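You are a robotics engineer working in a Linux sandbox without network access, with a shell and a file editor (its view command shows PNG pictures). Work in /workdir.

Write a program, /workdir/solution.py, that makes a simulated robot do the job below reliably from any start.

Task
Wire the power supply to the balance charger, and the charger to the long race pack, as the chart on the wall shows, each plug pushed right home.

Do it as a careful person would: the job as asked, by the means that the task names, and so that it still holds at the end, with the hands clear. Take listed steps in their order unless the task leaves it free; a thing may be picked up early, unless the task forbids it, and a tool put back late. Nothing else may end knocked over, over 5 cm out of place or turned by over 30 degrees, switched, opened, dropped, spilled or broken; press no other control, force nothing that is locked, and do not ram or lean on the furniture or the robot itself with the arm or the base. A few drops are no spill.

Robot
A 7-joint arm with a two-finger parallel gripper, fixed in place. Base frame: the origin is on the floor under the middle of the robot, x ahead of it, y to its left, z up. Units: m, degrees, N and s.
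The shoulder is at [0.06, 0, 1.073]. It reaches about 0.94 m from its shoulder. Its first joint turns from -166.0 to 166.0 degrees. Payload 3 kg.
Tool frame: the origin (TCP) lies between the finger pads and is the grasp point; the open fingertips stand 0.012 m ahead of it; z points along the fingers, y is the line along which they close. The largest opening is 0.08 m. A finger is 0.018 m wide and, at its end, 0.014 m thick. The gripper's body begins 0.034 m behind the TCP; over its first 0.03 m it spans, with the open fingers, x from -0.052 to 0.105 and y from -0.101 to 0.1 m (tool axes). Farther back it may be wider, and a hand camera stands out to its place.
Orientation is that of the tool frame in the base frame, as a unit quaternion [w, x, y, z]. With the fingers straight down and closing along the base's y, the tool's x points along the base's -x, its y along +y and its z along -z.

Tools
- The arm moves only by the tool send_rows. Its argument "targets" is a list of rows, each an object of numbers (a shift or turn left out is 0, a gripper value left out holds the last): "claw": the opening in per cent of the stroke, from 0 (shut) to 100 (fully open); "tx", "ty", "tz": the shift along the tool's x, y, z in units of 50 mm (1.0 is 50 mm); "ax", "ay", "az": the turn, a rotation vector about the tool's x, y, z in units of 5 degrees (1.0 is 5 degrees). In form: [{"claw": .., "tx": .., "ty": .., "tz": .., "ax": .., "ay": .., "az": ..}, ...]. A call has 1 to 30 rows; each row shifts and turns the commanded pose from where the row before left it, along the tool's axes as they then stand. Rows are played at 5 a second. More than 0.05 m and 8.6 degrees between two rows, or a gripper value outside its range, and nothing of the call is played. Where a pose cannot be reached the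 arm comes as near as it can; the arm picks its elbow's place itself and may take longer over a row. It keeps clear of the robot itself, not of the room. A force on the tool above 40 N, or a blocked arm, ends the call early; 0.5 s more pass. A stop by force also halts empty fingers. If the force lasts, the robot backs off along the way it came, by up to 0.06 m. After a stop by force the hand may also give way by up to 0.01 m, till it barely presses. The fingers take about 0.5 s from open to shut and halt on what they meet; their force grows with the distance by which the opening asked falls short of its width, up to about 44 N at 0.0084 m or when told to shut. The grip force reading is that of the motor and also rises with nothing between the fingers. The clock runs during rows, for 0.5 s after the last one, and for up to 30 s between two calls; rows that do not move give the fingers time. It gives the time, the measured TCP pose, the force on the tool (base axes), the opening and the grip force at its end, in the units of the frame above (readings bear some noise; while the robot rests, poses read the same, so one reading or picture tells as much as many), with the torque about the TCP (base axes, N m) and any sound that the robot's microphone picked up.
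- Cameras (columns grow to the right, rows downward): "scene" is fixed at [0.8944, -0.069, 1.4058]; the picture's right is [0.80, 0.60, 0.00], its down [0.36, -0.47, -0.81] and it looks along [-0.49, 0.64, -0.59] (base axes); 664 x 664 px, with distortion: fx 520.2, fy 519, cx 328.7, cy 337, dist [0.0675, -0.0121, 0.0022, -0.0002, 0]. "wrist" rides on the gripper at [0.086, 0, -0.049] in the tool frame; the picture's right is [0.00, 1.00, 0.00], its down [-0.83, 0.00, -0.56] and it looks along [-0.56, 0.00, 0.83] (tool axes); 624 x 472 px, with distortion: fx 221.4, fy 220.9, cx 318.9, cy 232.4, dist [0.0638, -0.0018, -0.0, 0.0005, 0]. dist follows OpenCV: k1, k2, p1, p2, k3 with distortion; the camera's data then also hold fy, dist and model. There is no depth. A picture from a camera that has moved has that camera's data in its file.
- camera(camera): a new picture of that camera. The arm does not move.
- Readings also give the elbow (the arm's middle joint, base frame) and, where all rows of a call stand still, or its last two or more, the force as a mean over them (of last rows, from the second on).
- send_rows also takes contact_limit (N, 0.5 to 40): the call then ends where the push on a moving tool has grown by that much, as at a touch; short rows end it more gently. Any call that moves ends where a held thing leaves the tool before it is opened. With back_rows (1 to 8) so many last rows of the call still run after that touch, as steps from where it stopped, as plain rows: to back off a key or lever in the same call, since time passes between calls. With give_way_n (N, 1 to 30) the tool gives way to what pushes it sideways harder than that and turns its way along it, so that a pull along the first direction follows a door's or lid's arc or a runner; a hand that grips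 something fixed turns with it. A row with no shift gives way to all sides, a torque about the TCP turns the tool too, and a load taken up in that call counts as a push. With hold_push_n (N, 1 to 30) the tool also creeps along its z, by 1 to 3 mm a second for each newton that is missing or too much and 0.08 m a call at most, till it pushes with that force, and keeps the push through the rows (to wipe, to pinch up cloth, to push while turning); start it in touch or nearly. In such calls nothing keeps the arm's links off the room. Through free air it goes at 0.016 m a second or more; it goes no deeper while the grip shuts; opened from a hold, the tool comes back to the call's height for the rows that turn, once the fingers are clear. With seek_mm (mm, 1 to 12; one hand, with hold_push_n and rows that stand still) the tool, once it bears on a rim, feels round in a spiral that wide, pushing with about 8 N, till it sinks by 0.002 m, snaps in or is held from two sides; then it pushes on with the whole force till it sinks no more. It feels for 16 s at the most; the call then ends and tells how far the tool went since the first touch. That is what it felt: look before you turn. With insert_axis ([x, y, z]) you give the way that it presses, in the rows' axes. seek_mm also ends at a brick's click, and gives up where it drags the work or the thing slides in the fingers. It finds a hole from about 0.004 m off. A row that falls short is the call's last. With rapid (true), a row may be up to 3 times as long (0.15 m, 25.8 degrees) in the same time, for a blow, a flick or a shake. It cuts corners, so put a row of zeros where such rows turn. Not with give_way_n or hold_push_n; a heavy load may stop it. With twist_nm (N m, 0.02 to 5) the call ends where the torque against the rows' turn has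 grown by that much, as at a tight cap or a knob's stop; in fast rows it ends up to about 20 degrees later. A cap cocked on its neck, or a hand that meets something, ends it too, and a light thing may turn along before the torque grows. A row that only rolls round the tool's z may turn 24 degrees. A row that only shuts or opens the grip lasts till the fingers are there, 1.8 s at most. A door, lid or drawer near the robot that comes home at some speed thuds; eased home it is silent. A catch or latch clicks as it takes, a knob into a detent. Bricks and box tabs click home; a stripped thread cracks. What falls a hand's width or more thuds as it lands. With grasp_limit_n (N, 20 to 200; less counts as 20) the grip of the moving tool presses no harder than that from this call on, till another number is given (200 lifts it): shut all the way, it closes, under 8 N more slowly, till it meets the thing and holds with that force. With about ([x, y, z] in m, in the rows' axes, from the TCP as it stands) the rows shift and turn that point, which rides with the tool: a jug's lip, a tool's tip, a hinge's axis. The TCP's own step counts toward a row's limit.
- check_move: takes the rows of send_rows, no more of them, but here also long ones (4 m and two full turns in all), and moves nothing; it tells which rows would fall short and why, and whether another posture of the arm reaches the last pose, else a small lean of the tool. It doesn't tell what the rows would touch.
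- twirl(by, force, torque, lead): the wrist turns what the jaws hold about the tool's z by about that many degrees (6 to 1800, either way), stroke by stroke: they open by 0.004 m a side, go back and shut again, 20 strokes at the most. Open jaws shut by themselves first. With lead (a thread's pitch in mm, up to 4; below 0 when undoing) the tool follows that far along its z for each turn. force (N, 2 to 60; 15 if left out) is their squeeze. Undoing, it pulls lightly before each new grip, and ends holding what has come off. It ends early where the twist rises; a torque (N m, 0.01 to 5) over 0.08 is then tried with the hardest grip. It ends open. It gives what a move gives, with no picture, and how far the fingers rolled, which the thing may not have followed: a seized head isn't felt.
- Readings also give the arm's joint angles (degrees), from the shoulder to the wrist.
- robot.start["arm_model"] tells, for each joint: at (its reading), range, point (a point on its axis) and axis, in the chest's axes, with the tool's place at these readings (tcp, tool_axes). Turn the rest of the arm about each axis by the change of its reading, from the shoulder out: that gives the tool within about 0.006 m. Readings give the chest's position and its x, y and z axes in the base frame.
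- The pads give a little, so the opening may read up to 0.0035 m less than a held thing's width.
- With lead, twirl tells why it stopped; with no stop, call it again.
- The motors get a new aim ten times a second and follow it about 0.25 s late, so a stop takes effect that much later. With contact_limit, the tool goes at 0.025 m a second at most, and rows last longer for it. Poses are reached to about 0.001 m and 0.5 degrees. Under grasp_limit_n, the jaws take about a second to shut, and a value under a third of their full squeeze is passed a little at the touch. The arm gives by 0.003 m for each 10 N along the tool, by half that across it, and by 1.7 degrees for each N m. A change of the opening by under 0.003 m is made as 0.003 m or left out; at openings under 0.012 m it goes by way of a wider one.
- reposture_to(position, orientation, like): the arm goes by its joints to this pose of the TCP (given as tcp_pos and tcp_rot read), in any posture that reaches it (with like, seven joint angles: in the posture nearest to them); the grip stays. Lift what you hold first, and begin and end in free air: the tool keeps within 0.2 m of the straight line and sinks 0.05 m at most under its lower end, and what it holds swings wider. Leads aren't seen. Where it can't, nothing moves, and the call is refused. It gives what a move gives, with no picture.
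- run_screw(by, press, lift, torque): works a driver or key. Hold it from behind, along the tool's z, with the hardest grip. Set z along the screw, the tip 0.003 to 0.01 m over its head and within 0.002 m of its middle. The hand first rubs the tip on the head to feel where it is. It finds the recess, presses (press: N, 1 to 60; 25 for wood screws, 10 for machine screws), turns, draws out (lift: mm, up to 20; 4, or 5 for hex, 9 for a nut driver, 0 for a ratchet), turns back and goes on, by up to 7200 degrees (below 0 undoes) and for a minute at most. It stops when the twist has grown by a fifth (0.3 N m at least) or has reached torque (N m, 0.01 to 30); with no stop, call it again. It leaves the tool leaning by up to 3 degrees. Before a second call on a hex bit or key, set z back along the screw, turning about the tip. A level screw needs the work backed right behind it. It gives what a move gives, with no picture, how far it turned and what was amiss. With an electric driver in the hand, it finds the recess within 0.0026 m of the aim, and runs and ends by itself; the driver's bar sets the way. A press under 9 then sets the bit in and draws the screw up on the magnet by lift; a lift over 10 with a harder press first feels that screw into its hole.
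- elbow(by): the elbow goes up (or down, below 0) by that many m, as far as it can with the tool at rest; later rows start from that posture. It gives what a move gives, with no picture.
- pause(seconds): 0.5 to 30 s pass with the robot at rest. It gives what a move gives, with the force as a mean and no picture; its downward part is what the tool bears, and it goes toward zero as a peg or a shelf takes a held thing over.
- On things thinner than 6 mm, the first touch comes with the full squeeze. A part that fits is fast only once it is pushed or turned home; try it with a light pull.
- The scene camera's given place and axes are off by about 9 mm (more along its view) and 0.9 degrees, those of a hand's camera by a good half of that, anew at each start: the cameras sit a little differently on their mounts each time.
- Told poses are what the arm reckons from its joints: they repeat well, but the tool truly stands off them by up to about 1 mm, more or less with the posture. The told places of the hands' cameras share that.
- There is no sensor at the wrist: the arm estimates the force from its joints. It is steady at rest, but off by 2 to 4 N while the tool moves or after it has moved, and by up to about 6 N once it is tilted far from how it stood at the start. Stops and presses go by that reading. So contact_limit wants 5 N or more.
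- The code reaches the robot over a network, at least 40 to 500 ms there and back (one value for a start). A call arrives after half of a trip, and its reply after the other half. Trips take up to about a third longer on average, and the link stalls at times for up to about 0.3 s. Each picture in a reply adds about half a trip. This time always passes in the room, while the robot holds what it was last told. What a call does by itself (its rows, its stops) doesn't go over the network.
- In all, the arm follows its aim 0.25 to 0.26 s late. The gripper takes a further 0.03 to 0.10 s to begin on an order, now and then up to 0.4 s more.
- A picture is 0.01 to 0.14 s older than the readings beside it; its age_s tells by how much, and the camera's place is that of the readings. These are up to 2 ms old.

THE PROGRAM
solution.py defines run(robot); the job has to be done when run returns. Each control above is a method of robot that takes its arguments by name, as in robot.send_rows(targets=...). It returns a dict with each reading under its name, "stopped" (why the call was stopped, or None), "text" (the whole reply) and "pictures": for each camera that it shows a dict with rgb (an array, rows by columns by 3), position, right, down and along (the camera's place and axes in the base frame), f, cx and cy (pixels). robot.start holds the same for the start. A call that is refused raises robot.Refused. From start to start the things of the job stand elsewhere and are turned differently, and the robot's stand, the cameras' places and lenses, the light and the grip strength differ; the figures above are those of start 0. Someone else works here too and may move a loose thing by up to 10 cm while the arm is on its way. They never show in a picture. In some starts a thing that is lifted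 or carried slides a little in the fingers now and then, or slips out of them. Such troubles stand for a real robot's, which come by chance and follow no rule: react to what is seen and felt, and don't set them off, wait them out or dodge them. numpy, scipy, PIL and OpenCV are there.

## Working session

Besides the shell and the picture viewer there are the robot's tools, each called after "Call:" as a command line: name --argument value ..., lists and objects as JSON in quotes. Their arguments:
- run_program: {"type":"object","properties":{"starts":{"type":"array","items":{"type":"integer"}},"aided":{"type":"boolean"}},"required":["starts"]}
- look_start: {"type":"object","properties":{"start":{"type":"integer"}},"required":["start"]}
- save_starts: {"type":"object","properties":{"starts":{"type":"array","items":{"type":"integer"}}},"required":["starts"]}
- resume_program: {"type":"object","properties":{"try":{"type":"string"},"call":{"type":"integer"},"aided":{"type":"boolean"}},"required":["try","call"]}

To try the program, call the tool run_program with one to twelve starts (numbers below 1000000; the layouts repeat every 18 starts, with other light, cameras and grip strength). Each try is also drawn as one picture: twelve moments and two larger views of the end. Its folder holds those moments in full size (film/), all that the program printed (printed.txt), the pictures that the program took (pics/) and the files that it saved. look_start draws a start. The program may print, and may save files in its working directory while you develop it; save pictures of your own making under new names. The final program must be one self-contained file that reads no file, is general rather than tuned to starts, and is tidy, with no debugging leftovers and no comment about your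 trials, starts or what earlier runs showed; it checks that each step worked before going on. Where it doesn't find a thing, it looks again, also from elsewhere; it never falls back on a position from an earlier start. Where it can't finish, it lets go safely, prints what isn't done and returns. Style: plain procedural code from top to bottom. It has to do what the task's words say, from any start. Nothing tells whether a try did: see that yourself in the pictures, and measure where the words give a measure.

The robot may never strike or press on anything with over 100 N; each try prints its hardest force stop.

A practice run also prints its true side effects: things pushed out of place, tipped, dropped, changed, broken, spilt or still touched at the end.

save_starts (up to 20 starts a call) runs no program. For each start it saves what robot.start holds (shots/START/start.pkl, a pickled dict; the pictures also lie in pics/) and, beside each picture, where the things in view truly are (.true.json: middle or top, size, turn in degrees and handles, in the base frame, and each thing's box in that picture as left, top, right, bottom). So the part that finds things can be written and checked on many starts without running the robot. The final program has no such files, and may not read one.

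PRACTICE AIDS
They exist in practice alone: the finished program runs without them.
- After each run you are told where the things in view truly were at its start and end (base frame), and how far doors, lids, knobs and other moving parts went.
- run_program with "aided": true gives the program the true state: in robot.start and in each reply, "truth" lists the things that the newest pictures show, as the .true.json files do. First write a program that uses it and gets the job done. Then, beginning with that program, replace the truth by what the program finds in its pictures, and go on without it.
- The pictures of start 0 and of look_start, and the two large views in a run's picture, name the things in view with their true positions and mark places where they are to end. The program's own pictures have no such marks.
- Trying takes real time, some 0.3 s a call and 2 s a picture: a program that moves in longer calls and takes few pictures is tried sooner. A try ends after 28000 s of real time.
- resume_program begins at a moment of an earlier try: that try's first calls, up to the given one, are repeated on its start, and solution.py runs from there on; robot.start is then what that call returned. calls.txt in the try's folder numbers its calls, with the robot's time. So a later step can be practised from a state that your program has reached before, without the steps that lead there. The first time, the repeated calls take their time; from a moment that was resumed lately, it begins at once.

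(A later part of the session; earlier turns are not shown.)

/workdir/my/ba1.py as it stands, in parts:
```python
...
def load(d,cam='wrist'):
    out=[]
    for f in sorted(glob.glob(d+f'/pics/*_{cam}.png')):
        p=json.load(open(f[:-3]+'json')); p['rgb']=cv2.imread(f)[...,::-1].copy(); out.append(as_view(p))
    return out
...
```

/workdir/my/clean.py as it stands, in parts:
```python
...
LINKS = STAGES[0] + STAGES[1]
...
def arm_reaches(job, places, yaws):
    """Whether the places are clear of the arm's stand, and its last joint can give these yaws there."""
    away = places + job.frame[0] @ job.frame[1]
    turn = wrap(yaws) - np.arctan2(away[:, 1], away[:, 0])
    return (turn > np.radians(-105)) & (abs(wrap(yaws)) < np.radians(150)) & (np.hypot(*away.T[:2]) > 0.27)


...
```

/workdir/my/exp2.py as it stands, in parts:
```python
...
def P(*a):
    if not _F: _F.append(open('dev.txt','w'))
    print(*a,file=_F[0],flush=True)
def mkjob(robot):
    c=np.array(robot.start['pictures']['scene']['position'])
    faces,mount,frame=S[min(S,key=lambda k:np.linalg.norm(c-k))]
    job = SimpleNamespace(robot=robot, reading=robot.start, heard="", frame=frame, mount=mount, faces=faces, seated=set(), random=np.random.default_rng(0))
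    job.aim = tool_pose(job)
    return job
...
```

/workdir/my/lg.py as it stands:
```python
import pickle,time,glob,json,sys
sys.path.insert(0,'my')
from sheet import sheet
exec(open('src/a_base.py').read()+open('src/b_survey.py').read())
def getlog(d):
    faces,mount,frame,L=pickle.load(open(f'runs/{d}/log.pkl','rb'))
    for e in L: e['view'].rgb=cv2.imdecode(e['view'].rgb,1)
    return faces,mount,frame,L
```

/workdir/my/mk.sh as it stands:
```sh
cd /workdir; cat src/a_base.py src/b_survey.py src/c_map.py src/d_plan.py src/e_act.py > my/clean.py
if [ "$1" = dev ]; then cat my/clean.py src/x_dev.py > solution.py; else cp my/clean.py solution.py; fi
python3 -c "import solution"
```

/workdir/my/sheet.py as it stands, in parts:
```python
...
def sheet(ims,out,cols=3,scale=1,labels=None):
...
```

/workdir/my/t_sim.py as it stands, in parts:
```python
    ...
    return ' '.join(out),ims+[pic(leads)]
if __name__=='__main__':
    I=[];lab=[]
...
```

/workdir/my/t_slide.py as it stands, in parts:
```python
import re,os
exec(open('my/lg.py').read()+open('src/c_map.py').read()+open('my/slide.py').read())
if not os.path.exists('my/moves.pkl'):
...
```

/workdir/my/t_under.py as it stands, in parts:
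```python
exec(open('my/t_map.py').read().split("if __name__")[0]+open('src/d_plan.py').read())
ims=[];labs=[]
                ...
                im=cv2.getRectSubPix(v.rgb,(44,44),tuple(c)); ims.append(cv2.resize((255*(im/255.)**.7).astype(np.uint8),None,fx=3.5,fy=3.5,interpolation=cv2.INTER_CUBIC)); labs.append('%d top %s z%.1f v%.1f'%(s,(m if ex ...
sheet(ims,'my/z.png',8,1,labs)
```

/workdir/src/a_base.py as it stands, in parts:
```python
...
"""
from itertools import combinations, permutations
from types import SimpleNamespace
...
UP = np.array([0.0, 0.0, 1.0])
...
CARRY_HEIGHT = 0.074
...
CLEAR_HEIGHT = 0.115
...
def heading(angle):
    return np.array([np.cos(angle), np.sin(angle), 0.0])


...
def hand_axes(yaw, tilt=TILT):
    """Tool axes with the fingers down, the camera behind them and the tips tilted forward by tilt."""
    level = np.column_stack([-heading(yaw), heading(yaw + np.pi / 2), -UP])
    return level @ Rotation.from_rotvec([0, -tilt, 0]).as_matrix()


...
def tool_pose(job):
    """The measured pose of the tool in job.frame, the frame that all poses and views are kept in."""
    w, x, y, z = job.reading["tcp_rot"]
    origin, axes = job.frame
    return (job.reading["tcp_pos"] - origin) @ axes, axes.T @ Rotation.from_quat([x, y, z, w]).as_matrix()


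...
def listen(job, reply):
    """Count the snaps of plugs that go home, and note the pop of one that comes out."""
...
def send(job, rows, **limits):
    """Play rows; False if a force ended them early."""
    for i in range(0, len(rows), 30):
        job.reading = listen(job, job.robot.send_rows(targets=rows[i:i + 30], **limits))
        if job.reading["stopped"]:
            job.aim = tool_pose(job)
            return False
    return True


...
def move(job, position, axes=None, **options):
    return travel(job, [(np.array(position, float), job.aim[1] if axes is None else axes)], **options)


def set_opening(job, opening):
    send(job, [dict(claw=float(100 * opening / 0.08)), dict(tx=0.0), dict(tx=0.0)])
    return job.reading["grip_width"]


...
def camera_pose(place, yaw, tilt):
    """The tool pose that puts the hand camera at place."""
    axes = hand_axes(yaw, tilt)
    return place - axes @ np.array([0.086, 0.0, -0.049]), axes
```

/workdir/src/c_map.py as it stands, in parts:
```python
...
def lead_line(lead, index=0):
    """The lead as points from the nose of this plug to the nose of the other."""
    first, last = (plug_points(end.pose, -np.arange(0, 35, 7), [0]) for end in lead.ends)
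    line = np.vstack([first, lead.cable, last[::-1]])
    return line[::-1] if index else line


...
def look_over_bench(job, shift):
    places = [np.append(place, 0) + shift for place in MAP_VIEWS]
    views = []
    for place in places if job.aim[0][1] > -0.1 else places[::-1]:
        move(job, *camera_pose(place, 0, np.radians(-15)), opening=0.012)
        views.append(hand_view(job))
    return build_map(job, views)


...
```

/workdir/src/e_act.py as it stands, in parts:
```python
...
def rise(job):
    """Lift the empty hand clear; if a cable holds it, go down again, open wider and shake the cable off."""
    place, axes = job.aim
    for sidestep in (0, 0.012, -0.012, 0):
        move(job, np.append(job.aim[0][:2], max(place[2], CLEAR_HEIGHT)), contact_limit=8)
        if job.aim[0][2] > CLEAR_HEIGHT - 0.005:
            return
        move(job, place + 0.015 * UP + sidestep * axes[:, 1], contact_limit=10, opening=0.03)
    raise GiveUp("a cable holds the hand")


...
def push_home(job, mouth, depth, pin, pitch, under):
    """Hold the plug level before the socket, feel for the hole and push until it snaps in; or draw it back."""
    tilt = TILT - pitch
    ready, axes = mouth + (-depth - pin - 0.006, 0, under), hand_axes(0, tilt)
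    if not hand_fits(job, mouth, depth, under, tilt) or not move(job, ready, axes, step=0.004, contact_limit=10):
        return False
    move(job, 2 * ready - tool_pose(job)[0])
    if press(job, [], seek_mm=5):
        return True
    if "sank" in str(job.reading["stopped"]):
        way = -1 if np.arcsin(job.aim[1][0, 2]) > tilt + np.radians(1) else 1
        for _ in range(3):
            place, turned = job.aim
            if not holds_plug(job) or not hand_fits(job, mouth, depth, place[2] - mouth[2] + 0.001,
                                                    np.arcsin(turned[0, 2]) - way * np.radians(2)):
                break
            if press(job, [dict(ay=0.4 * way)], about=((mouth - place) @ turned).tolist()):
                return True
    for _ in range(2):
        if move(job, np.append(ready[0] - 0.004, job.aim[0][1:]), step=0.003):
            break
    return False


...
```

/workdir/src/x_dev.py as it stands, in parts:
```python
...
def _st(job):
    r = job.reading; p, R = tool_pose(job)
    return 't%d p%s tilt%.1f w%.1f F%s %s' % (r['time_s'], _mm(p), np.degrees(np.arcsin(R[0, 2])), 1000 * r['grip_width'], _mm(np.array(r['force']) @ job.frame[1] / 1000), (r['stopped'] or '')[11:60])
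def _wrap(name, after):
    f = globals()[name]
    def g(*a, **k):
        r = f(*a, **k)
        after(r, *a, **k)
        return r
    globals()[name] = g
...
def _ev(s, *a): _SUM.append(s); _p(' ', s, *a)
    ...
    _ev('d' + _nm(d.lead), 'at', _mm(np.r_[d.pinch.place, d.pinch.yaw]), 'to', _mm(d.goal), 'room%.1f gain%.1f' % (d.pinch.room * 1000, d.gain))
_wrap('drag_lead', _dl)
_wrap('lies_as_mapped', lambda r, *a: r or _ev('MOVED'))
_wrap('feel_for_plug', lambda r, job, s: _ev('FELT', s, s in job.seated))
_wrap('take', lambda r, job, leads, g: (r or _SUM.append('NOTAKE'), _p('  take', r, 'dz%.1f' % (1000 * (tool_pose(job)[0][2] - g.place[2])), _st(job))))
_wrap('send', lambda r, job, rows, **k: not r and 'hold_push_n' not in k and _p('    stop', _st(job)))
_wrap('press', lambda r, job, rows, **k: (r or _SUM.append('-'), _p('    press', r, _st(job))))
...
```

```bash
cd /workdir && tail -14 runs/018_start4/calls.txt | tr '\n' ';'; python3 - <<'EOF'
exec(open('my/lg.py').read())
for d,tags in (('018_start4',('5map','6map','7map','7act')),('018_start13',('2map','3map','18map'))):
  f,m,fr,L=getlog(d); print()
  for t in tags:
    print(t,' '.join('%.0f,%.0f,%.0f/%.0f'%(*(e['tool'][0]*1000),np.degrees(np.arcsin(e['tool'][1][0,2]))) for e in L if e['tag']==t))
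EOF
cat > /tmp/p.py <<'EOF'
def run(robot):
    print(robot.start['text'])
    print([ (j['range']) for j in robot.start['arm_model']['joints']] if 'arm_model' in robot.start and 'joints' in robot.start['arm_model'] else '')
EOF
cp /tmp/p.py solution.py
```

```text
250 617.4 s send_rows;251 619.7 s send_rows;252 621.6 s send_rows;253 623.7 s send_rows;254 625.3 s send_rows;255 627.3 s send_rows;256 628.8 s send_rows;257 630.5 s send_rows;258 631.9 s send_rows;259 633.3 s send_rows;260 635.0 s send_rows;261 636.5 s send_rows;262 638.7 s send_rows;263 641.5 s send_rows;
5map -60,200,150/-15 -179,210,149/-15 -179,60,149/-15 -59,0,150/-15 -179,-100,149/-15 -59,-170,150/-15 -179,-270,149/-15 -59,-360,150/-15 -179,-430,150/-15
6map -233,-331,132/-1 -230,-331,132/-1 -229,-330,132/-1 -220,-322,135/-0 -219,-312,136/0 -214,-304,136/0 -212,-292,137/1 -211,-273,138/1 -205,-254,141/2
7map -267,-230,128/-4 -264,-232,128/-4 -259,-234,129/-3 -254,-233,129/-3 -252,-229,129/-3 -244,-219,131/-2 -241,-207,133/-1 -237,-187,137/-0 -233,-178,136/1
7act -127,-239,115/8 -60,-145,74/8 -43,-144,51/8

2map -60,200,151/-15 -180,210,151/-15 -180,60,151/-15 -60,-0,151/-15 -179,-101,151/-15 -59,-170,151/-15 -179,-270,151/-15 -59,-360,151/-15 -179,-430,151/-15
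3map -59,200,150/-15 -180,209,151/-15 -180,59,151/-15 -59,-1,151/-15 -179,-101,150/-15 -59,-171,151/-15 -180,-270,151/-15 -59,-361,151/-15 -179,-431,151/-15
18map -180,-270,119/5 -178,-273,119/5 -179,-273,118/5 -178,-271,118/5 -179,-267,118/5 -177,-262,117/5 -179,-250,117/5 -180,-231,116/5 -177,-219,115/5
```

```bash
cd /workdir && awk '$2>448 && $2<470' runs/018_start4/calls.txt | tr '\n' ';'; python3 - <<'EOF'
import pickle
s=pickle.load(open('/workdir/shots/4/start.pkl','rb')); print(s.keys()); m=s['arm_model']; print(m if not isinstance(m,dict) else {k:(v if k!='joints' else [(j['at'],j['range']) for j in v]) for k,v in m.items()})
EOF
```

```text
181 449.4 s send_rows;182 451.2 s send_rows;183 456.5 s send_rows;184 458.1 s send_rows;185 462.8 s send_rows;186 464.6 s send_rows;187 465.1 s camera;188 466.4 s send_rows;189 466.7 s camera;190 468.0 s send_rows;191 468.4 s camera;192 469.8 s send_rows;dict_keys(['stopped', 'text', 'time_s', 'tcp_pos', 'tcp_rot', 'force', 'moment', 'grip_width', 'grip_force', 'joint angles', 'elbow', 'chest position', 'chest axes', 'pictures', 'arm_model'])
{'at': [62.35, -7.22, 0.12, 122.61, -0.01, 64.57, 62.46], 'range': [[-164.0, 164.0], [-99.0, 99.0], [-164.0, 164.0], [6.0, 174.0], [-164.0, 164.0], [-33.0, 179.0], [-209.0, 119.0]], 'point': [[0.06, 0.0, 0.0], [0.06, 0.0, 0.0], [0.0416, -0.0352, 0.3135], [0.0794, 0.0374, 0.3239], [0.2561, 0.3764, 0.2337], [0.2561, 0.3764, 0.2337], [0.2968, 0.4545, 0.1268]], 'axis': [[0.0, 0.0, 1.0], [-0.8858, 0.464, 0.0], [-0.0583, -0.1113, 0.9921], [-0.8868, 0.4622, -0.0003], [0.4176, 0.8011, -0.4288], [-0.8868, 0.4621, -0.0005], [0.0007, 0.0004, -1.0]], 'slides': [False, False, False, False, False, False, False], 'tcp': [0.2969, 0.4545, 0.0268], 'tool_axes': [[-1.0, -0.0003, -0.0007], [-0.0003, 1.0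, 0.0004], [0.0007, 0.0004, -1.0]]}
```

```bash
cd /workdir && cat > solution.py <<'EOF'
def run(robot):
    keep=('tcp_pos','joint angles','elbow','stopped','row','short','reach','command')
    def pr(r): print(' | '.join(l for l in r['text'].split('\n') if any(k in l for k in keep)))
    pr(robot.start)
    pr(robot.send_rows(targets=[dict(tx=0.0)]))
    pr(robot.send_rows(targets=[dict(tz=-0.5)]*3+[dict(tx=0.0)]))
EOF
```

```text
(no output)
```

Call:
resume_program --try "018_start4" --call 186

```text
start 4: the program ran to its end; ended at 467 s after 2 calls; force stops 0; side effects: none; picture: runs/019_start4/film.png
truly, at the start (base frame, m): red charging lead middle [0.416, 0.511, 0.753]; red lead plug middle [0.516, 0.566, 0.755], turned -83.0 degrees; red lead plug middle [0.526, 0.482, 0.755], turned -83.0 degrees; black charging lead middle [0.438, 0.408, 0.753]; black lead plug middle [0.55, 0.388, 0.755], turned -122.0 degrees; black lead plug middle [0.506, 0.316, 0.755], turned -122.0 degrees; red charging lead middle [0.388, 0.17, 0.753]; red lead plug middle [0.484, 0.232, 0.755], turned -79.0 degrees; red lead plug middle [0.5, 0.149, 0.755], turned -79.0 degrees; white charging lead middle [0.379, 0.066, 0.753]; white lead plug middle [0.474, 0.112, 0.755], turned -90.0 degrees; white lead plug middle [0.489, 0.028, 0.755], turned -87.0 degrees; black charging lead middle [0.37, 0.044, 0.753]; black lead plug middle [0.483, 0.062, 0.755], turned -102.0 degrees; black lead plug middle [0.463, -0.02, 0.755], turned -103.0 degrees
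truly, at the end (base frame, m): red charging lead middle [0.485, 0.379, 0.774]; red lead plug middle [0.583, 0.302, 0.792], turned -90.0 degrees; black charging lead middle [0.485, 0.341, 0.771]; black lead plug middle [0.583, 0.264, 0.792], turned -90.0 degrees; red charging lead middle [0.388, 0.17, 0.753]; red lead plug middle [0.484, 0.232, 0.755], turned -79.0 degrees; red lead plug middle [0.5, 0.149, 0.755], turned -79.0 degrees; white charging lead middle [0.319, 0.094, 0.752]; white lead plug middle [0.443, 0.107, 0.755], turned -96.0 degrees; white lead plug middle [0.395, 0.048, 0.755], turned -89.0 degrees; black charging lead middle [0.356, 0.049, 0.753]; black lead plug middle [0.471, 0.063, 0.755], turned -102.0 degrees; black lead plug middle [0.446, -0.015, 0.755], turned -104.0 degrees; teal club t-shirt middle [0.462, -0.393, 0.798], its own corners (two of the hem, then the upper outer ends) [[0.471, -0.487, 0.757], [0.443, -0.383, 0.756], [0.592, -0.473, 0.766], [0.403, -0.462, 0.755]], the middle of its top edge [0.495, -0.282, 0.758], 12% lying open; laundry basket middle [0.485, -0.385, 0.795], turned 0.0 degrees
tcp_pos: [0.3588, -0.0276, 0.8816] | joint angles: [-50.4, 11.4, 50.1, 142.1, 163.8, -32.8, -170.1] | elbow: [0.1822, -0.0481, 1.372] | out of reach, approached as far as the arm can: row 3 (row 3: joint 5, 6 at its end (1 is at the shoulder); short by 0.011 m and 3.0 degrees)
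tcp_pos: [0.3587, -0.0275, 0.8816] | joint angles: [-50.5, 11.4, 50.2, 142.1, 163.8, -32.8, -170.0] | elbow: [0.1822, -0.0481, 1.372]
tcp_pos: [0.3587, -0.0276, 0.8837] | joint angles: [-50.8, 10.6, 50.6, 142.4, 164.3, -32.5, -170.3] | elbow: [0.1788, -0.0449, 1.3741] | out of reach, approached as far as the arm can: row 1 (row 1: joint 5, 6 at its end (1 is at the shoulder); short by 0.023 m and 0.0 degrees)
```

```bash
cd /workdir && cat > my/seq.py <<'EOF'
exec(open('my/lg.py').read()+open('src/c_map.py').read()+open('src/d_plan.py').read())
C=dict(red=(255,60,60),black=(60,140,255),white=(255,255,255))
def pic(leads,d=None,S=520,y0=0.36,y1=-0.56):
    px=lambda p:(int((y0-p[1])*S),int((0.015-p[0])*S)); im=np.zeros((int(.39*S),int((y0-y1)*S),3),np.uint8)+25
    cv2.line(im,px((0,1)),px((0,-1)),(90,90,90)); cv2.line(im,px((-.29,1)),px((-.29,-1)),(90,90,90)); im[:,0]=90
    segs=[]
    for l in leads:
        N=lead_line(l); segs+=[((N[i,2]+N[i+1,2])/2,N[i],N[i+1],l.colour,5 if i<5 or i>len(N)-7 else 1+(N[i,2]>0.012)) for i in range(len(N)-1)]
    for z,a,b,c,w in sorted(segs,key=lambda s:s[0]): cv2.line(im,px(a),px(b),C[c],int(w))
    if d is not None:
        cv2.arrowedLine(im,px(d.pinch.place),px(d.goal),(0,255,0),1); cv2.polylines(im,[np.array([px(p) for p in d.after])],False,(200,200,0))
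    return im
if __name__=='__main__':
    ims=[];labs=[]; kw=eval('dict(%s)'%sys.argv[2]) if len(sys.argv)>2 else {}
    for a in sys.argv[1].split():
        d,r=a.split(':'); L=pickle.load(open(f'runs/{d}/log.pkl','rb'))[3]; lo,hi=map(int,r.split('-'))
        for e in L:
            if 'leads' in e and lo<=int(e['tag'][:-3])<=hi: ims.append(pic(e['leads'],e.get('drag'),**kw)); labs.append(d[9:]+' '+e['tag'][:-3]+' '+' '.join('%d<%d'%(LINKS.index(l.link),LINKS.index(k)) for l in e['leads'] for k in l.under))
    sheet(ims,'my/z.png',max(1,1500//ims[0].shape[1]),1,labs)
EOF
python3 my/seq.py "018_start11:5-21 018_start13:1-11" "y0=0.2,y1=-0.52"; grep -E "^MAP|order|  d[a-z][0-9]" runs/018_start11/dev.txt | sed -n 9,48p | grep -v MAP | cut -c1-150; sed -n '/^MAP 5 /,/^MAP 6 /p' runs/018_start13/dev.txt | cut -c1-150
```

```text
  order w3 r2 b4 ready False ['-122,-202,6,327,0 room17 leaves36 skew0', '-155,-274,6,330,0 room33 leaves16 skew0']
  dw3 at -275,-203,14,-46 to -317,-245,14 room14.2 gain1.1
  order r2 w3 b4 ready False ['-71,-68,6,10,0 room11 leaves12 skew0', '-100,-161,6,13,0 room9 leaves8 skew30']
  dr2 at -117,-165,14,43 to -132,-139,14 room9.0 gain2.1
  order w3 r2 b4 ready False ['-184,-287,6,343,0 room34 leaves37 skew-0', '-131,-223,6,334,0 room27 leaves36 skew0']
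  dw3 at -183,-198,14,-57 to -212,-226,14 room4.3 gain1.1
  order r2 w3 b4 ready False ['-104,-125,6,35,0 room26 leaves8 skew0', '-72,-68,6,12,0 room12 leaves-4 skew0']
  dw3 at -232,-258,14,-40 to -257,-301,14 room9.4 gain1.3
  order r2 b4 w3 ready False ['-103,-125,6,35,0 room27 leaves9 skew0', '-73,-68,6,13,0 room12 leaves-6 skew0']
  order r2 w3 b4 ready False ['-79,-69,6,51,0 room9 leaves50 skew-20']
  dr2 at -136,-140,14,47 to -171,-105,14 room13.2 gain2.4
  order r2 w3 b4 ready False ['-125,-48,6,74,0 room10 leaves50 skew-0']
  dr2 at -120,-279,25,3 to -60,-279,25 room5.6 gain1.7
  order r2 w3 b4 ready False ['-125,-64,6,82,0 room17 leaves50 skew0']
  dr2 at -127,-82,14,82 to -170,-57,14 room17.2 gain1.9
  order r2 w3 b4 ready False ['-170,-42,6,98,0 room29 leaves50 skew0']
  dr2 at -160,-111,14,-86 to -186,-96,14 room13.0 gain1.3
  order r2 w3 b4 ready False ['-188,-41,6,108,0 room32 leaves50 skew0']
  order w3 b4 ready False ['-125,-318,9,263,-0 room6 leaves37 skew30', '-223,-333,6,264,0 room33 leaves-30 skew0']
  dw3 at -184,-169,14,28 to -290,-275,14 room14.2 gain2.6
  order w3 b4 ready False ['-226,-401,6,284,0 room21 leaves-13 skew0']
  dw3 at -154,-235,14,-29 to -222,-254,14 room10.5 gain1.5
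  order w3 b4 ready True ['-220,-395,6,308,0 room19 leaves26 skew0', '-172,-279,6,331,0 room36 leaves16 skew0']
  order w3 b4 ready True ['-143,-232,6,52,0 room18 leaves50 skew0']
  order b4 ready False []
MAP 5 t343 real30 r2:6 r0:9 b1:10 b4:13 w3:12<4 min0.60 
  order r0 b4 w3 r2 ready True ['-188,133,6,353,0 room34 leaves37 skew0', '-177,216,6,353,0 room34 leaves9 skew0']
  take True dz0.2 t371 p-206,135,15 tilt8.0 w11.0 F-2,1,0 
  inhand 18.0 11.5 w9.6 true pitch18 d11,0,-9
  LAY -178,100,14
  R0x ('charger', 'IN +')
MAP 6 t429 real34 r2:6 r0:6 b1:11 b4:12 w3:14<4 min0.56 
```

View /workdir/my/z.png

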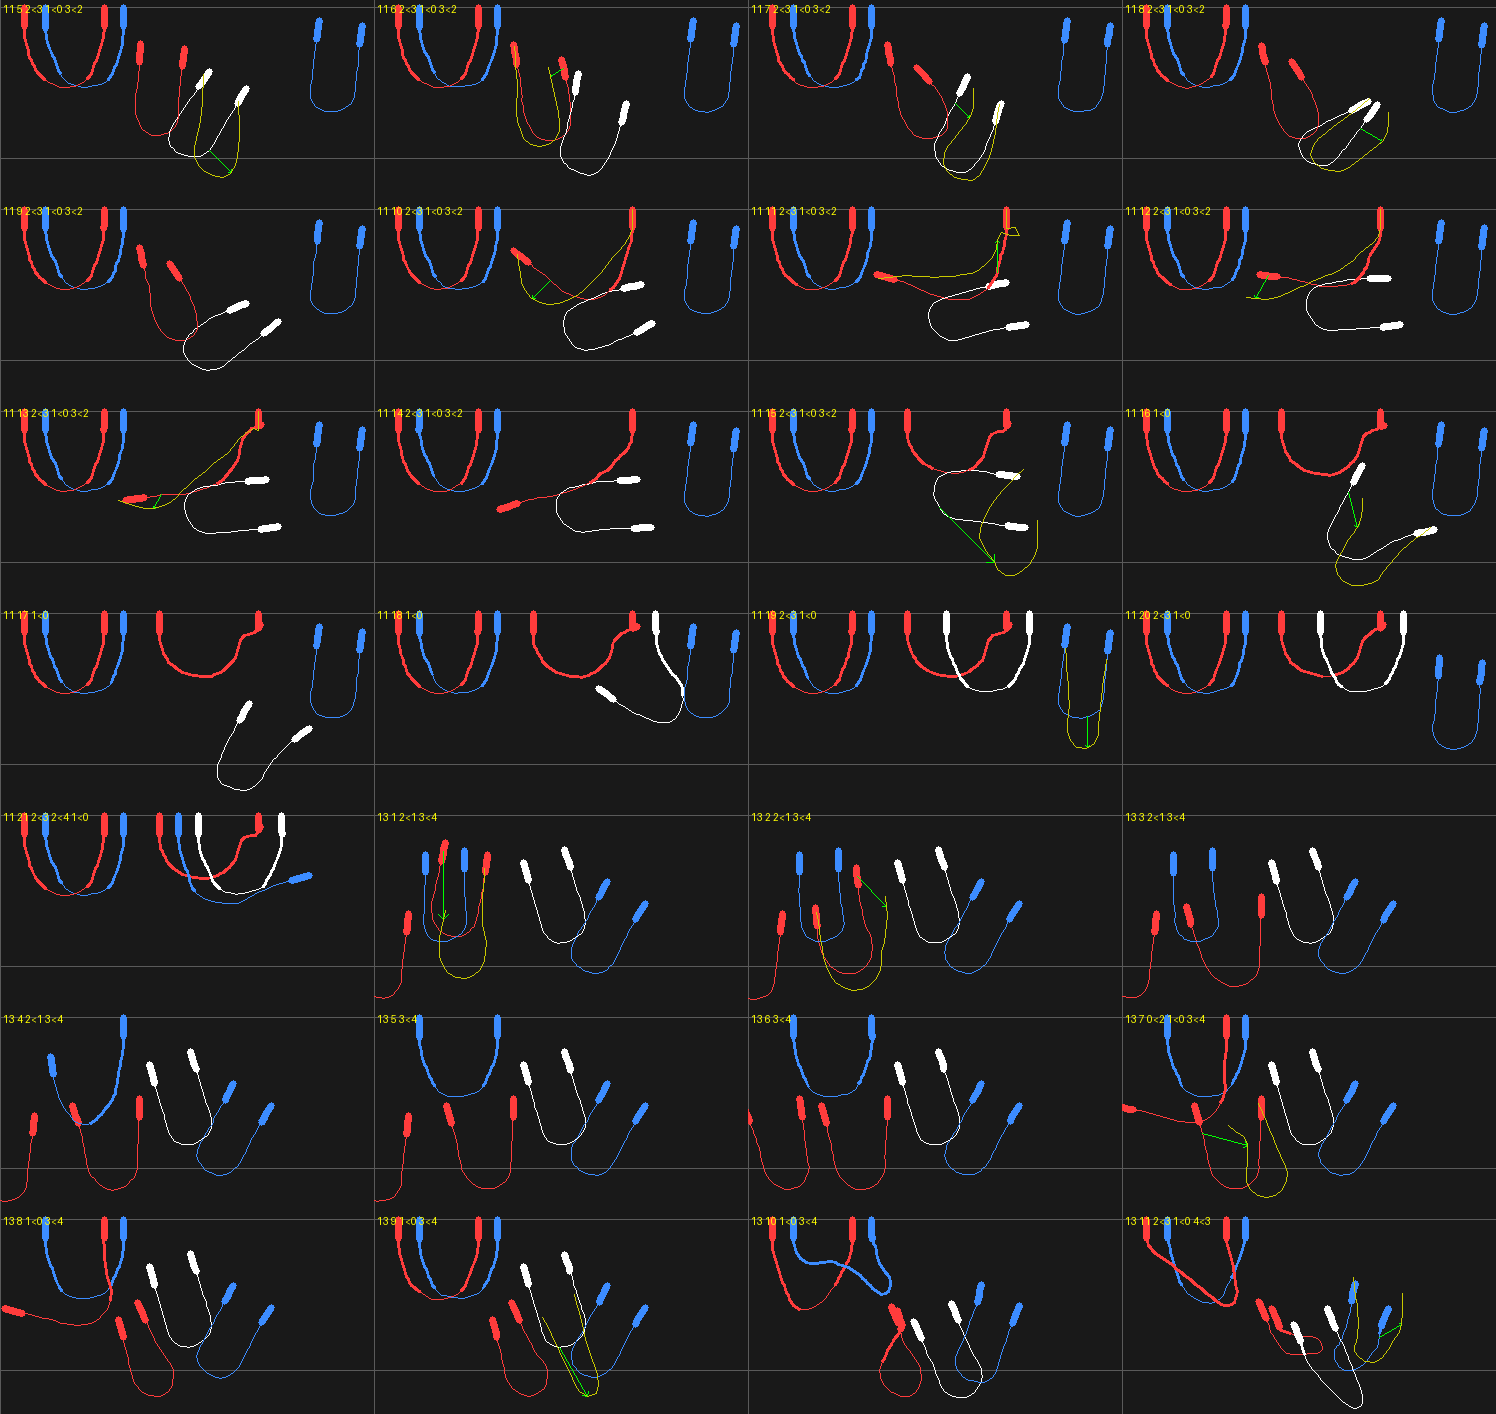

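```bash
cd /workdir && python3 - <<'EOF'
s=open('src/a_base.py').read()
s=s.replace('''    """Play rows; False if a force ended them early."""''','''    """Play rows; False if a force ended them early or the arm fell short."""''')
s=s.replace('''        if job.reading["stopped"]:
''','''        if job.reading["stopped"] or "out of reach" in job.reading["text"]:
''')
s=s.replace('''def set_opening(''','''def untwist(job):
    """Bring the raised arm back to its usual posture if the wrist has turned over, as it may close to the stand."""
    joints = job.reading["joint angles"]
    if abs(joints[4]) > 90 or joints[5] < 0:
        origin, axes = job.frame
        job.aim = np.array([min(job.aim[0][0], -0.18), job.aim[0][1], 0.26]), hand_axes(0)
        place = origin + axes @ job.aim[0]
        azimuth, yaw = np.degrees([np.arctan2(place[1], place[0]), np.arctan2(axes[1, 0], axes[0, 0])])
        job.reading = listen(job, job.robot.reposture_to(
            position=place.tolist(), orientation=np.roll(Rotation.from_matrix(axes @ job.aim[1]).as_quat(), 1).tolist(),
            like=[azimuth, -10, 0, 140, 0, 45, azimuth - yaw]))
        if job.reading["stopped"]:
            job.aim = tool_pose(job)


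def set_opening(''')
open('src/a_base.py','w').write(s)
s=open('src/e_act.py').read()
s=s.replace('''        if job.aim[0][2] > CLEAR_HEIGHT - 0.005:
            return
''','''        if job.aim[0][2] > (CLEAR_HEIGHT - 0.005 if job.reading["stopped"] else CARRY_HEIGHT):
            return
''')
open('src/e_act.py','w').write(s)
s=open('src/c_map.py').read()
s=s.replace('''        move(job, *camera_pose(place, 0, np.radians(-15)), opening=0.012)
''','''        for _ in range(2):
            untwist(job)
            if move(job, *camera_pose(place, 0, np.radians(-15)), opening=0.012):
                break
''')
open('src/c_map.py','w').write(s)
s=open('src/x_dev.py').read()
s=s.replace("F%s %s' % (","F%s j%.0f,%.0f %s' % (").replace("/ 1000), (r['stopped'] or '')[11:60])","/ 1000), *r['joint angles'][4:6], (r['stopped'] or '')[11:45] + 'SHORT' * ('out of reach' in r['text']))")
s=s.replace("_wrap('drag_lead', _dl)","""_wrap('drag_lead', _dl)
_ut = untwist
def untwist(job):
    r = job.reading; s = _st(job); _ut(job)
    if job.reading is not r: _ev('UNTWIST', s, '->', _st(job))""")
open('src/x_dev.py','w').write(s)
EOF
cat > my/e4.py <<'EOF'
def run(robot):
    job=mkjob(robot); job.snaps=0; rg=np.random.default_rng(1); J=lambda:'%4.0f,%3.0f'%tuple(job.reading['joint angles'][4:6])+('!' if 'out of reach' in job.reading['text'] else ' ')
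    move(job,(-0.2,0,0.2),hand_axes(0)); n=0
    while n<28:
        p=np.array([rg.uniform(-.28,-.14),rg.uniform(-.42,-.05),0.035]); yaw=rg.uniform(-2.4,2.4); g=p+rg.uniform(.05,.13)*heading(np.pi+rg.uniform(-1,1))
        if g[0]<-.34 or not arm_reaches(job,np.array([p,g]),np.array([yaw,yaw])).all(): continue
        rr=[np.hypot(*(job.frame[0]+job.frame[1]@q-[.06,0,0])[:2]) for q in (p,g)]
        if rr[1]>0.33: continue
        n+=1; o=[]; R=hand_axes(yaw)
        for q in (np.append(p[:2],.115),p,g+.005*UP,np.append(g[:2],.115)):
            move(job,q,R,step=0.01,opening=0.012); o.append(J())
        t=job.reading['time_s']; untwist(job); o.append('U'+J() if job.reading['time_s']>t else '')
        for q in ((-.25,-.43,.22),(-.13,0,.22)):
            ok=move(job,*camera_pose(np.array(q),0,np.radians(-15))); o.append(J())
            t=job.reading['time_s']; untwist(job); o.append('U'+J() if job.reading['time_s']>t else '')
        P('r%.2f>%.2f yaw%4.0f'%(*rr,np.degrees(yaw)),' '.join(o))
EOF
python3 my/exp2.py my/e4.py
```

```text
(no output)
```

Call:
run_program --starts '[4]' --aided true

```text
start 4: the program crashed; ended at 42 s after 13 calls; force stops 0; side effects: none; picture: runs/020_start4/film.png
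truly, at the start (base frame, m): red charging lead middle [0.416, 0.511, 0.753]; red lead plug middle [0.516, 0.566, 0.755], turned -83.0 degrees; red lead plug middle [0.526, 0.482, 0.755], turned -83.0 degrees; black charging lead middle [0.438, 0.408, 0.753]; black lead plug middle [0.55, 0.388, 0.755], turned -122.0 degrees; black lead plug middle [0.506, 0.316, 0.755], turned -122.0 degrees; red charging lead middle [0.388, 0.17, 0.753]; red lead plug middle [0.484, 0.232, 0.755], turned -79.0 degrees; red lead plug middle [0.5, 0.149, 0.755], turned -79.0 degrees; white charging lead middle [0.379, 0.066, 0.753]; white lead plug middle [0.474, 0.112, 0.755], turned -90.0 degrees; white lead plug middle [0.489, 0.028, 0.755], turned -87.0 degrees; black charging lead middle [0.37, 0.044, 0.753]; black lead plug middle [0.483, 0.062, 0.755], turned -102.0 degrees; black lead plug middle [0.463, -0.02, 0.755], turned -103.0 degrees
truly, at the end (base frame, m): red lead plug middle [0.516, 0.566, 0.755], turned -83.0 degrees; red lead plug middle [0.526, 0.482, 0.755], turned -83.0 degrees; black charging lead middle [0.438, 0.408, 0.753]; black lead plug middle [0.55, 0.388, 0.755], turned -122.0 degrees; black lead plug middle [0.506, 0.316, 0.755], turned -122.0 degrees; red charging lead middle [0.388, 0.17, 0.753]; red lead plug middle [0.484, 0.232, 0.755], turned -79.0 degrees; red lead plug middle [0.5, 0.149, 0.755], turned -79.0 degrees; white charging lead middle [0.379, 0.066, 0.753]; white lead plug middle [0.474, 0.112, 0.755], turned -90.0 degrees; white lead plug middle [0.489, 0.028, 0.755], turned -87.0 degrees; black charging lead middle [0.37, 0.044, 0.753]; black lead plug middle [0.483, 0.062, 0.755], turned -102.0 degrees; black lead plug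 middle [0.463, -0.02, 0.755], turned -103.0 degrees; teal club t-shirt middle [0.462, -0.393, 0.798], its own corners (two of the hem, then the upper outer ends) [[0.471, -0.487, 0.757], [0.443, -0.383, 0.756], [0.592, -0.473, 0.766], [0.403, -0.462, 0.755]], the middle of its top edge [0.495, -0.282, 0.758], 12% lying open; laundry basket middle [0.485, -0.385, 0.795], turned 0.0 degrees
Traceback (most recent call last):
  File "solution.py", line 1323, in run
    t=job.reading['time_s']; untwist(job); o.append('U'+J() if job.reading['time_s']>t else '')
                             ~~~~~~~^^^^^
  File "solution.py", line 178, in untwist
    job.reading = listen(job, job.robot.reposture_to(
                              ~~~~~~~~~~~~~~~~~~~~~~^
Refused: it found no way there; nothing moved
```

```bash
cd /workdir && cat runs/020_start4/dev.txt
```

```text
r0.37>0.28 yaw -47  -26, 18   -34,  2   -39, -3   -43,  1!   -41, 61    -31, 64  
```

```bash
cd /workdir && cat > my/e5.py <<'EOF'
def run(robot):
    job=mkjob(robot); job.snaps=0
    def pr(tag): P(tag,(tool_pose(job)[0]*1000).round(),job.reading['joint angles'],[l for l in job.reading['text'].split('\n') if 'reach' in l or 'stopped' in l])
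    pr('start'); o,A=job.frame; p=job.aim[0]
    def rep(q,R,like):
        place=o+A@q; kw=dict(like=like) if like else {}
        try:
            job.reading=robot.reposture_to(position=place.tolist(),orientation=np.roll(Rotation.from_matrix(A@R).as_quat(),1).tolist(),**kw); job.aim=tool_pose(job); pr('ok %s %s'%(q,like)); return True
        except robot.Refused as e: P('refused',q,like,e)
    place=o+A@p; az=np.degrees(np.arctan2(place[1],place[0]-.06))
    P(A.round(2),az)
    for q in (np.array([-0.18,p[1],0.26]),np.array([-0.12,p[1],0.26]),np.array([-0.15,-0.2,0.35]),np.array([-0.15,p[1],0.16])):
        if rep(q,hand_axes(0),[az,-10,0,140,0,45,az]): break
EOF
python3 my/exp2.py my/e5.py; sed -i "s/c=np.array(robot.start\['pictures'\]\['scene'\]\['position'\])/c=np.array($(python3 -c "import json;print(json.load(open('shots/4/pics/000_scene.json'))['position'])"))/" solution.py; tail -4 runs/020_start4/calls.txt
```

```text
9 32.8 s send_rows
10 35.5 s send_rows
11 38.6 s send_rows
12 41.3 s send_rows
```

Call:
resume_program --try "020_start4" --call 12

```text
start 4: the program ran to its end; ended at 46 s after 1 calls; force stops 0; side effects: none; picture: runs/021_start4/film.png
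truly, at the start (base frame, m): red charging lead middle [0.416, 0.511, 0.753]; red lead plug middle [0.516, 0.566, 0.755], turned -83.0 degrees; red lead plug middle [0.526, 0.482, 0.755], turned -83.0 degrees; black charging lead middle [0.438, 0.408, 0.753]; black lead plug middle [0.55, 0.388, 0.755], turned -122.0 degrees; black lead plug middle [0.506, 0.316, 0.755], turned -122.0 degrees; red charging lead middle [0.388, 0.17, 0.753]; red lead plug middle [0.484, 0.232, 0.755], turned -79.0 degrees; red lead plug middle [0.5, 0.149, 0.755], turned -79.0 degrees; white charging lead middle [0.379, 0.066, 0.753]; white lead plug middle [0.474, 0.112, 0.755], turned -90.0 degrees; white lead plug middle [0.489, 0.028, 0.755], turned -87.0 degrees; black charging lead middle [0.37, 0.044, 0.753]; black lead plug middle [0.483, 0.062, 0.755], turned -102.0 degrees; black lead plug middle [0.463, -0.02, 0.755], turned -103.0 degrees
truly, at the end (base frame, m): red charging lead middle [0.416, 0.511, 0.753]; red lead plug middle [0.516, 0.566, 0.755], turned -83.0 degrees; red lead plug middle [0.526, 0.482, 0.755], turned -83.0 degrees; black charging lead middle [0.438, 0.408, 0.753]; black lead plug middle [0.55, 0.388, 0.755], turned -122.0 degrees; black lead plug middle [0.506, 0.316, 0.755], turned -122.0 degrees; red charging lead middle [0.388, 0.17, 0.753]; red lead plug middle [0.484, 0.232, 0.755], turned -79.0 degrees; red lead plug middle [0.5, 0.149, 0.755], turned -79.0 degrees; white charging lead middle [0.379, 0.066, 0.753]; white lead plug middle [0.474, 0.112, 0.755], turned -90.0 degrees; white lead plug middle [0.489, 0.028, 0.755], turned -87.0 degrees; black charging lead middle [0.37, 0.044, 0.753]; black lead plug middle [0.483, 0.062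, 0.755], turned -102.0 degrees; black lead plug middle [0.463, -0.02, 0.755], turned -103.0 degrees; teal club t-shirt middle [0.462, -0.393, 0.798], its own corners (two of the hem, then the upper outer ends) [[0.471, -0.487, 0.757], [0.443, -0.383, 0.756], [0.592, -0.473, 0.766], [0.403, -0.462, 0.755]], the middle of its top edge [0.495, -0.282, 0.758], 12% lying open
```

```bash
cd /workdir && cat runs/021_start4/dev.txt
```

```text
start [-275. -341.  115.] [-96.9, 12.7, 105.3, 160.4, 133.2, -23.3, -101.9] []
[[ 1. -0.  0.]
 [ 0.  1.  0.]
 [ 0.  0.  1.]] -8.371036769042009
ok [-0.18       -0.34074025  0.26      ] [np.float64(-8.371036769042009), -10, 0, 140, 0, 45, np.float64(-8.371036769042009)] [-180. -341.  260.] [-6.8, -35.0, 0.6, 164.0, 1.6, 42.9, -7.4] []
```

```bash
cd /workdir && python3 - <<'EOF'
s=open('src/a_base.py').read()
a=s.index('def untwist'); b=s.index('def set_opening')
s=s[:a]+'''def untwist(job):
    """Bring the raised arm back to its usual posture if the wrist has turned over, as it may close to the stand."""
    origin, axes = job.frame
    orientation = np.roll(Rotation.from_matrix(axes @ hand_axes(0)).as_quat(), 1).tolist()
    for x, z in ((-0.13, 0.26), (-0.17, 0.22), (-0.10, 0.32), (-0.15, 0.36), (-0.12, 0.2), (-0.2, 0.3)):
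        joints = job.reading["joint angles"]
        if abs(joints[4]) < 80 and joints[5] > 0:
            return
        place = origin + axes @ (x, job.aim[0][1], z)
        azimuth, yaw = np.degrees([np.arctan2(place[1], place[0]), np.arctan2(axes[1, 0], axes[0, 0])])
        with suppress(job.robot.Refused):
            job.reading = listen(job, job.robot.reposture_to(position=place.tolist(), orientation=orientation,
                                                             like=[azimuth, -20, 0, 150, 0, 45, azimuth - yaw]))
            job.aim = tool_pose(job)


'''+s[b:]
s=s.replace("from itertools","from contextlib import suppress\nfrom itertools")
open('src/a_base.py','w').write(s)
s=open('my/e4.py').read()
s=s.replace("'%4.0f,%3.0f'%tuple(job.reading['joint angles'][4:6])+('!' if 'out of reach' in job.reading['text'] else ' ')","'%4.0f,%3.0f'%tuple(job.reading['joint angles'][4:6])+(' '.join(l[50:] for l in job.reading['text'].split('\\n') if 'out of reach' in l)+' z%.0f'%(job.aim[0][2]*1000) if 'out of reach' in job.reading['text'] else ' ')")
s=s.replace("    move(job,(-0.2,0,0.2)","""    f=robot.reposture_to
    def g(**k):
        try: return f(**k)
        except robot.Refused: P('refused'); raise
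    job.robot=SimpleNamespace(reposture_to=g,send_rows=robot.send_rows,Refused=robot.Refused)
    move(job,(-0.2,0,0.2)""")
open('my/e4.py','w').write(s)
EOF
python3 my/exp2.py my/e4.py
```

```text
(no output)
```

Call:
run_program --starts '[4]' --aided true

```text
start 4: the program ran to its end; ended at 711 s after 198 calls; force stops 0; side effects: none; picture: runs/022_start4/film.png
truly, at the start (base frame, m): red charging lead middle [0.416, 0.511, 0.753]; red lead plug middle [0.516, 0.566, 0.755], turned -83.0 degrees; red lead plug middle [0.526, 0.482, 0.755], turned -83.0 degrees; black charging lead middle [0.438, 0.408, 0.753]; black lead plug middle [0.55, 0.388, 0.755], turned -122.0 degrees; black lead plug middle [0.506, 0.316, 0.755], turned -122.0 degrees; red charging lead middle [0.388, 0.17, 0.753]; red lead plug middle [0.484, 0.232, 0.755], turned -79.0 degrees; red lead plug middle [0.5, 0.149, 0.755], turned -79.0 degrees; white charging lead middle [0.379, 0.066, 0.753]; white lead plug middle [0.474, 0.112, 0.755], turned -90.0 degrees; white lead plug middle [0.489, 0.028, 0.755], turned -87.0 degrees; black charging lead middle [0.37, 0.044, 0.753]; black lead plug middle [0.483, 0.062, 0.755], turned -102.0 degrees; black lead plug middle [0.463, -0.02, 0.755], turned -103.0 degrees
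truly, at the end (base frame, m): red charging lead middle [0.416, 0.511, 0.753]; red lead plug middle [0.516, 0.566, 0.755], turned -83.0 degrees; red lead plug middle [0.526, 0.482, 0.755], turned -83.0 degrees; black charging lead middle [0.438, 0.408, 0.753]; black lead plug middle [0.55, 0.388, 0.755], turned -122.0 degrees; black lead plug middle [0.506, 0.316, 0.755], turned -122.0 degrees; red charging lead middle [0.388, 0.17, 0.753]; red lead plug middle [0.484, 0.232, 0.755], turned -79.0 degrees; red lead plug middle [0.5, 0.149, 0.755], turned -79.0 degrees; white charging lead middle [0.379, 0.066, 0.753]; white lead plug middle [0.474, 0.112, 0.755], turned -90.0 degrees; white lead plug middle [0.489, 0.028, 0.755], turned -87.0 degrees; black charging lead middle [0.37, 0.044, 0.753]; black lead plug middle [0.483, 0.062, 0.755], turned -102.0 degrees; black lead plug middle [0.463, -0.02, 0.755], turned -103.0 degrees
```

```bash
cd /workdir && cut -c1-230 runs/022_start4/dev.txt
```

```text
r0.37>0.28 yaw -47  -26, 19   -34,  2   -38, -2   -42,  1w 2 (row 2: the arm would meet the robot's body; short by 0.009 m and 0.0 degrees) z49   -42, 61    -31, 64  
r0.32>0.26 yaw -27  -61, 21   -20,-11    65,-28   126,-25  U   2, 40    -6, 48      2, 57  
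r0.36>0.30 yaw  -4   -1, 10    -6, -8   -23,-12  -132,-26  U   2, 40    -6, 49      1, 57  
r0.36>0.32 yaw -61  -18, 21   -50, 10   -60,  5   -26, 20    -11, 49     15, 59  
r0.33>0.24 yaw  34  -12, 15    83, 13    99,  9   131,-29  U   2, 40    -7, 48      0, 58  
r0.39>0.33 yaw   8   13, 13    34, -1    40, -9    30, 12     -3, 48    -13, 58  
r0.39>0.32 yaw  26    3, 11   -70,  5   -94,  1    16, 10     -6, 48     -2, 58  
r0.33>0.28 yaw  70   30, 18    61,  2    83,  2    73, 43     44, 62     56, 80  
r0.31>0.27 yaw  40   66, 35    89, 23    86, 24    66, 42     49, 67     60, 83  
r0.29>0.26 yaw  38   79, 47   101, 39   100, 46    90, 51w 5 (row 5: joint 4 at its end (1 is at the shoulder); short by 0.009 m and 0.0 degrees) z77 U   2, 41    -6, 48     -0, 57  
r0.34>0.30 yaw  74   22, 22    49,  8    57,  8    24, 23     -4, 48    -13, 58  
r0.35>0.30 yaw -29    3, 11   -84,  6   -97,  5   -54, 18    -24, 52     32, 64  
r0.32>0.26 yaw  37  -47, 22   -33, -4    70, -5    90, 63w 7 (row 7: joint 4 at its end (1 is at the shoulder); short by 0.01 m and 0.0 degrees) z96 U   2, 41    -6, 48      0, 57  
r0.35>0.26 yaw 101   23, 25    36,  9    56,  8    66, 50     52, 70     62, 86  
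r0.39>0.32 yaw  62   81, 51    96, 47   100, 41    81, 44  U  -4, 41    -8, 48      9, 58  
r0.31>0.24 yaw -82  -30, 20   -58,  1   100, -7   158,-23  U   1, 40    -7, 48      2, 58  
r0.37>0.27 yaw 115   20, 27    20, 11    51,  5    58, 39     31, 56     48, 74  
r0.36>0.30 yaw  74   42, 27   -12,  5    -9, -3    67, 38     39, 60     52, 78  
r0.39>0.32 yaw -56   73, 50    88, 43    88, 38    70, 46     25, 53     45, 72  
r0.36>0.31 yaw -30   60, 24    86, 15    95, 13    62, 23     21, 52     43, 71  
r0.39>0.31 yaw  34   41, 16    77,  9    97,  7    62, 22     19, 50     42, 69  
r0.30>0.26 yaw 121  -50, 38   -38,  9    41, 10    69, 59     59, 78     69, 93  
r0.36>0.28 yaw  39   88, 67   103, 62   108, 59    90, 66  U   1, 41    -8, 48      3, 57  
r0.34>0.21 yaw  -2   -3, 10    85,  1   140,  2   115, -3w 4 (row 4: joint 4 at its end (1 is at the shoulder); short by 0.009 m and 0.0 degrees) z69 U   4, 41    -6, 48     -0, 57  
r0.36>0.32 yaw -80  -18, 23   -33,  9    -9,  8    20, 26     -0, 48    -30, 63  
r0.31>0.27 yaw  -6  -58, 19   -28,-12    60,-22   130,-24  U   1, 41    -7, 48      3, 57  
r0.33>0.26 yaw  80   22, 20    60,  8    72,  8    84, 75  U   2, 40    -7, 48      1, 57  
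r0.37>0.30 yaw -58  -20, 22   -48, 10   -32,  4    61, 40      6, 48    -30, 63  
```

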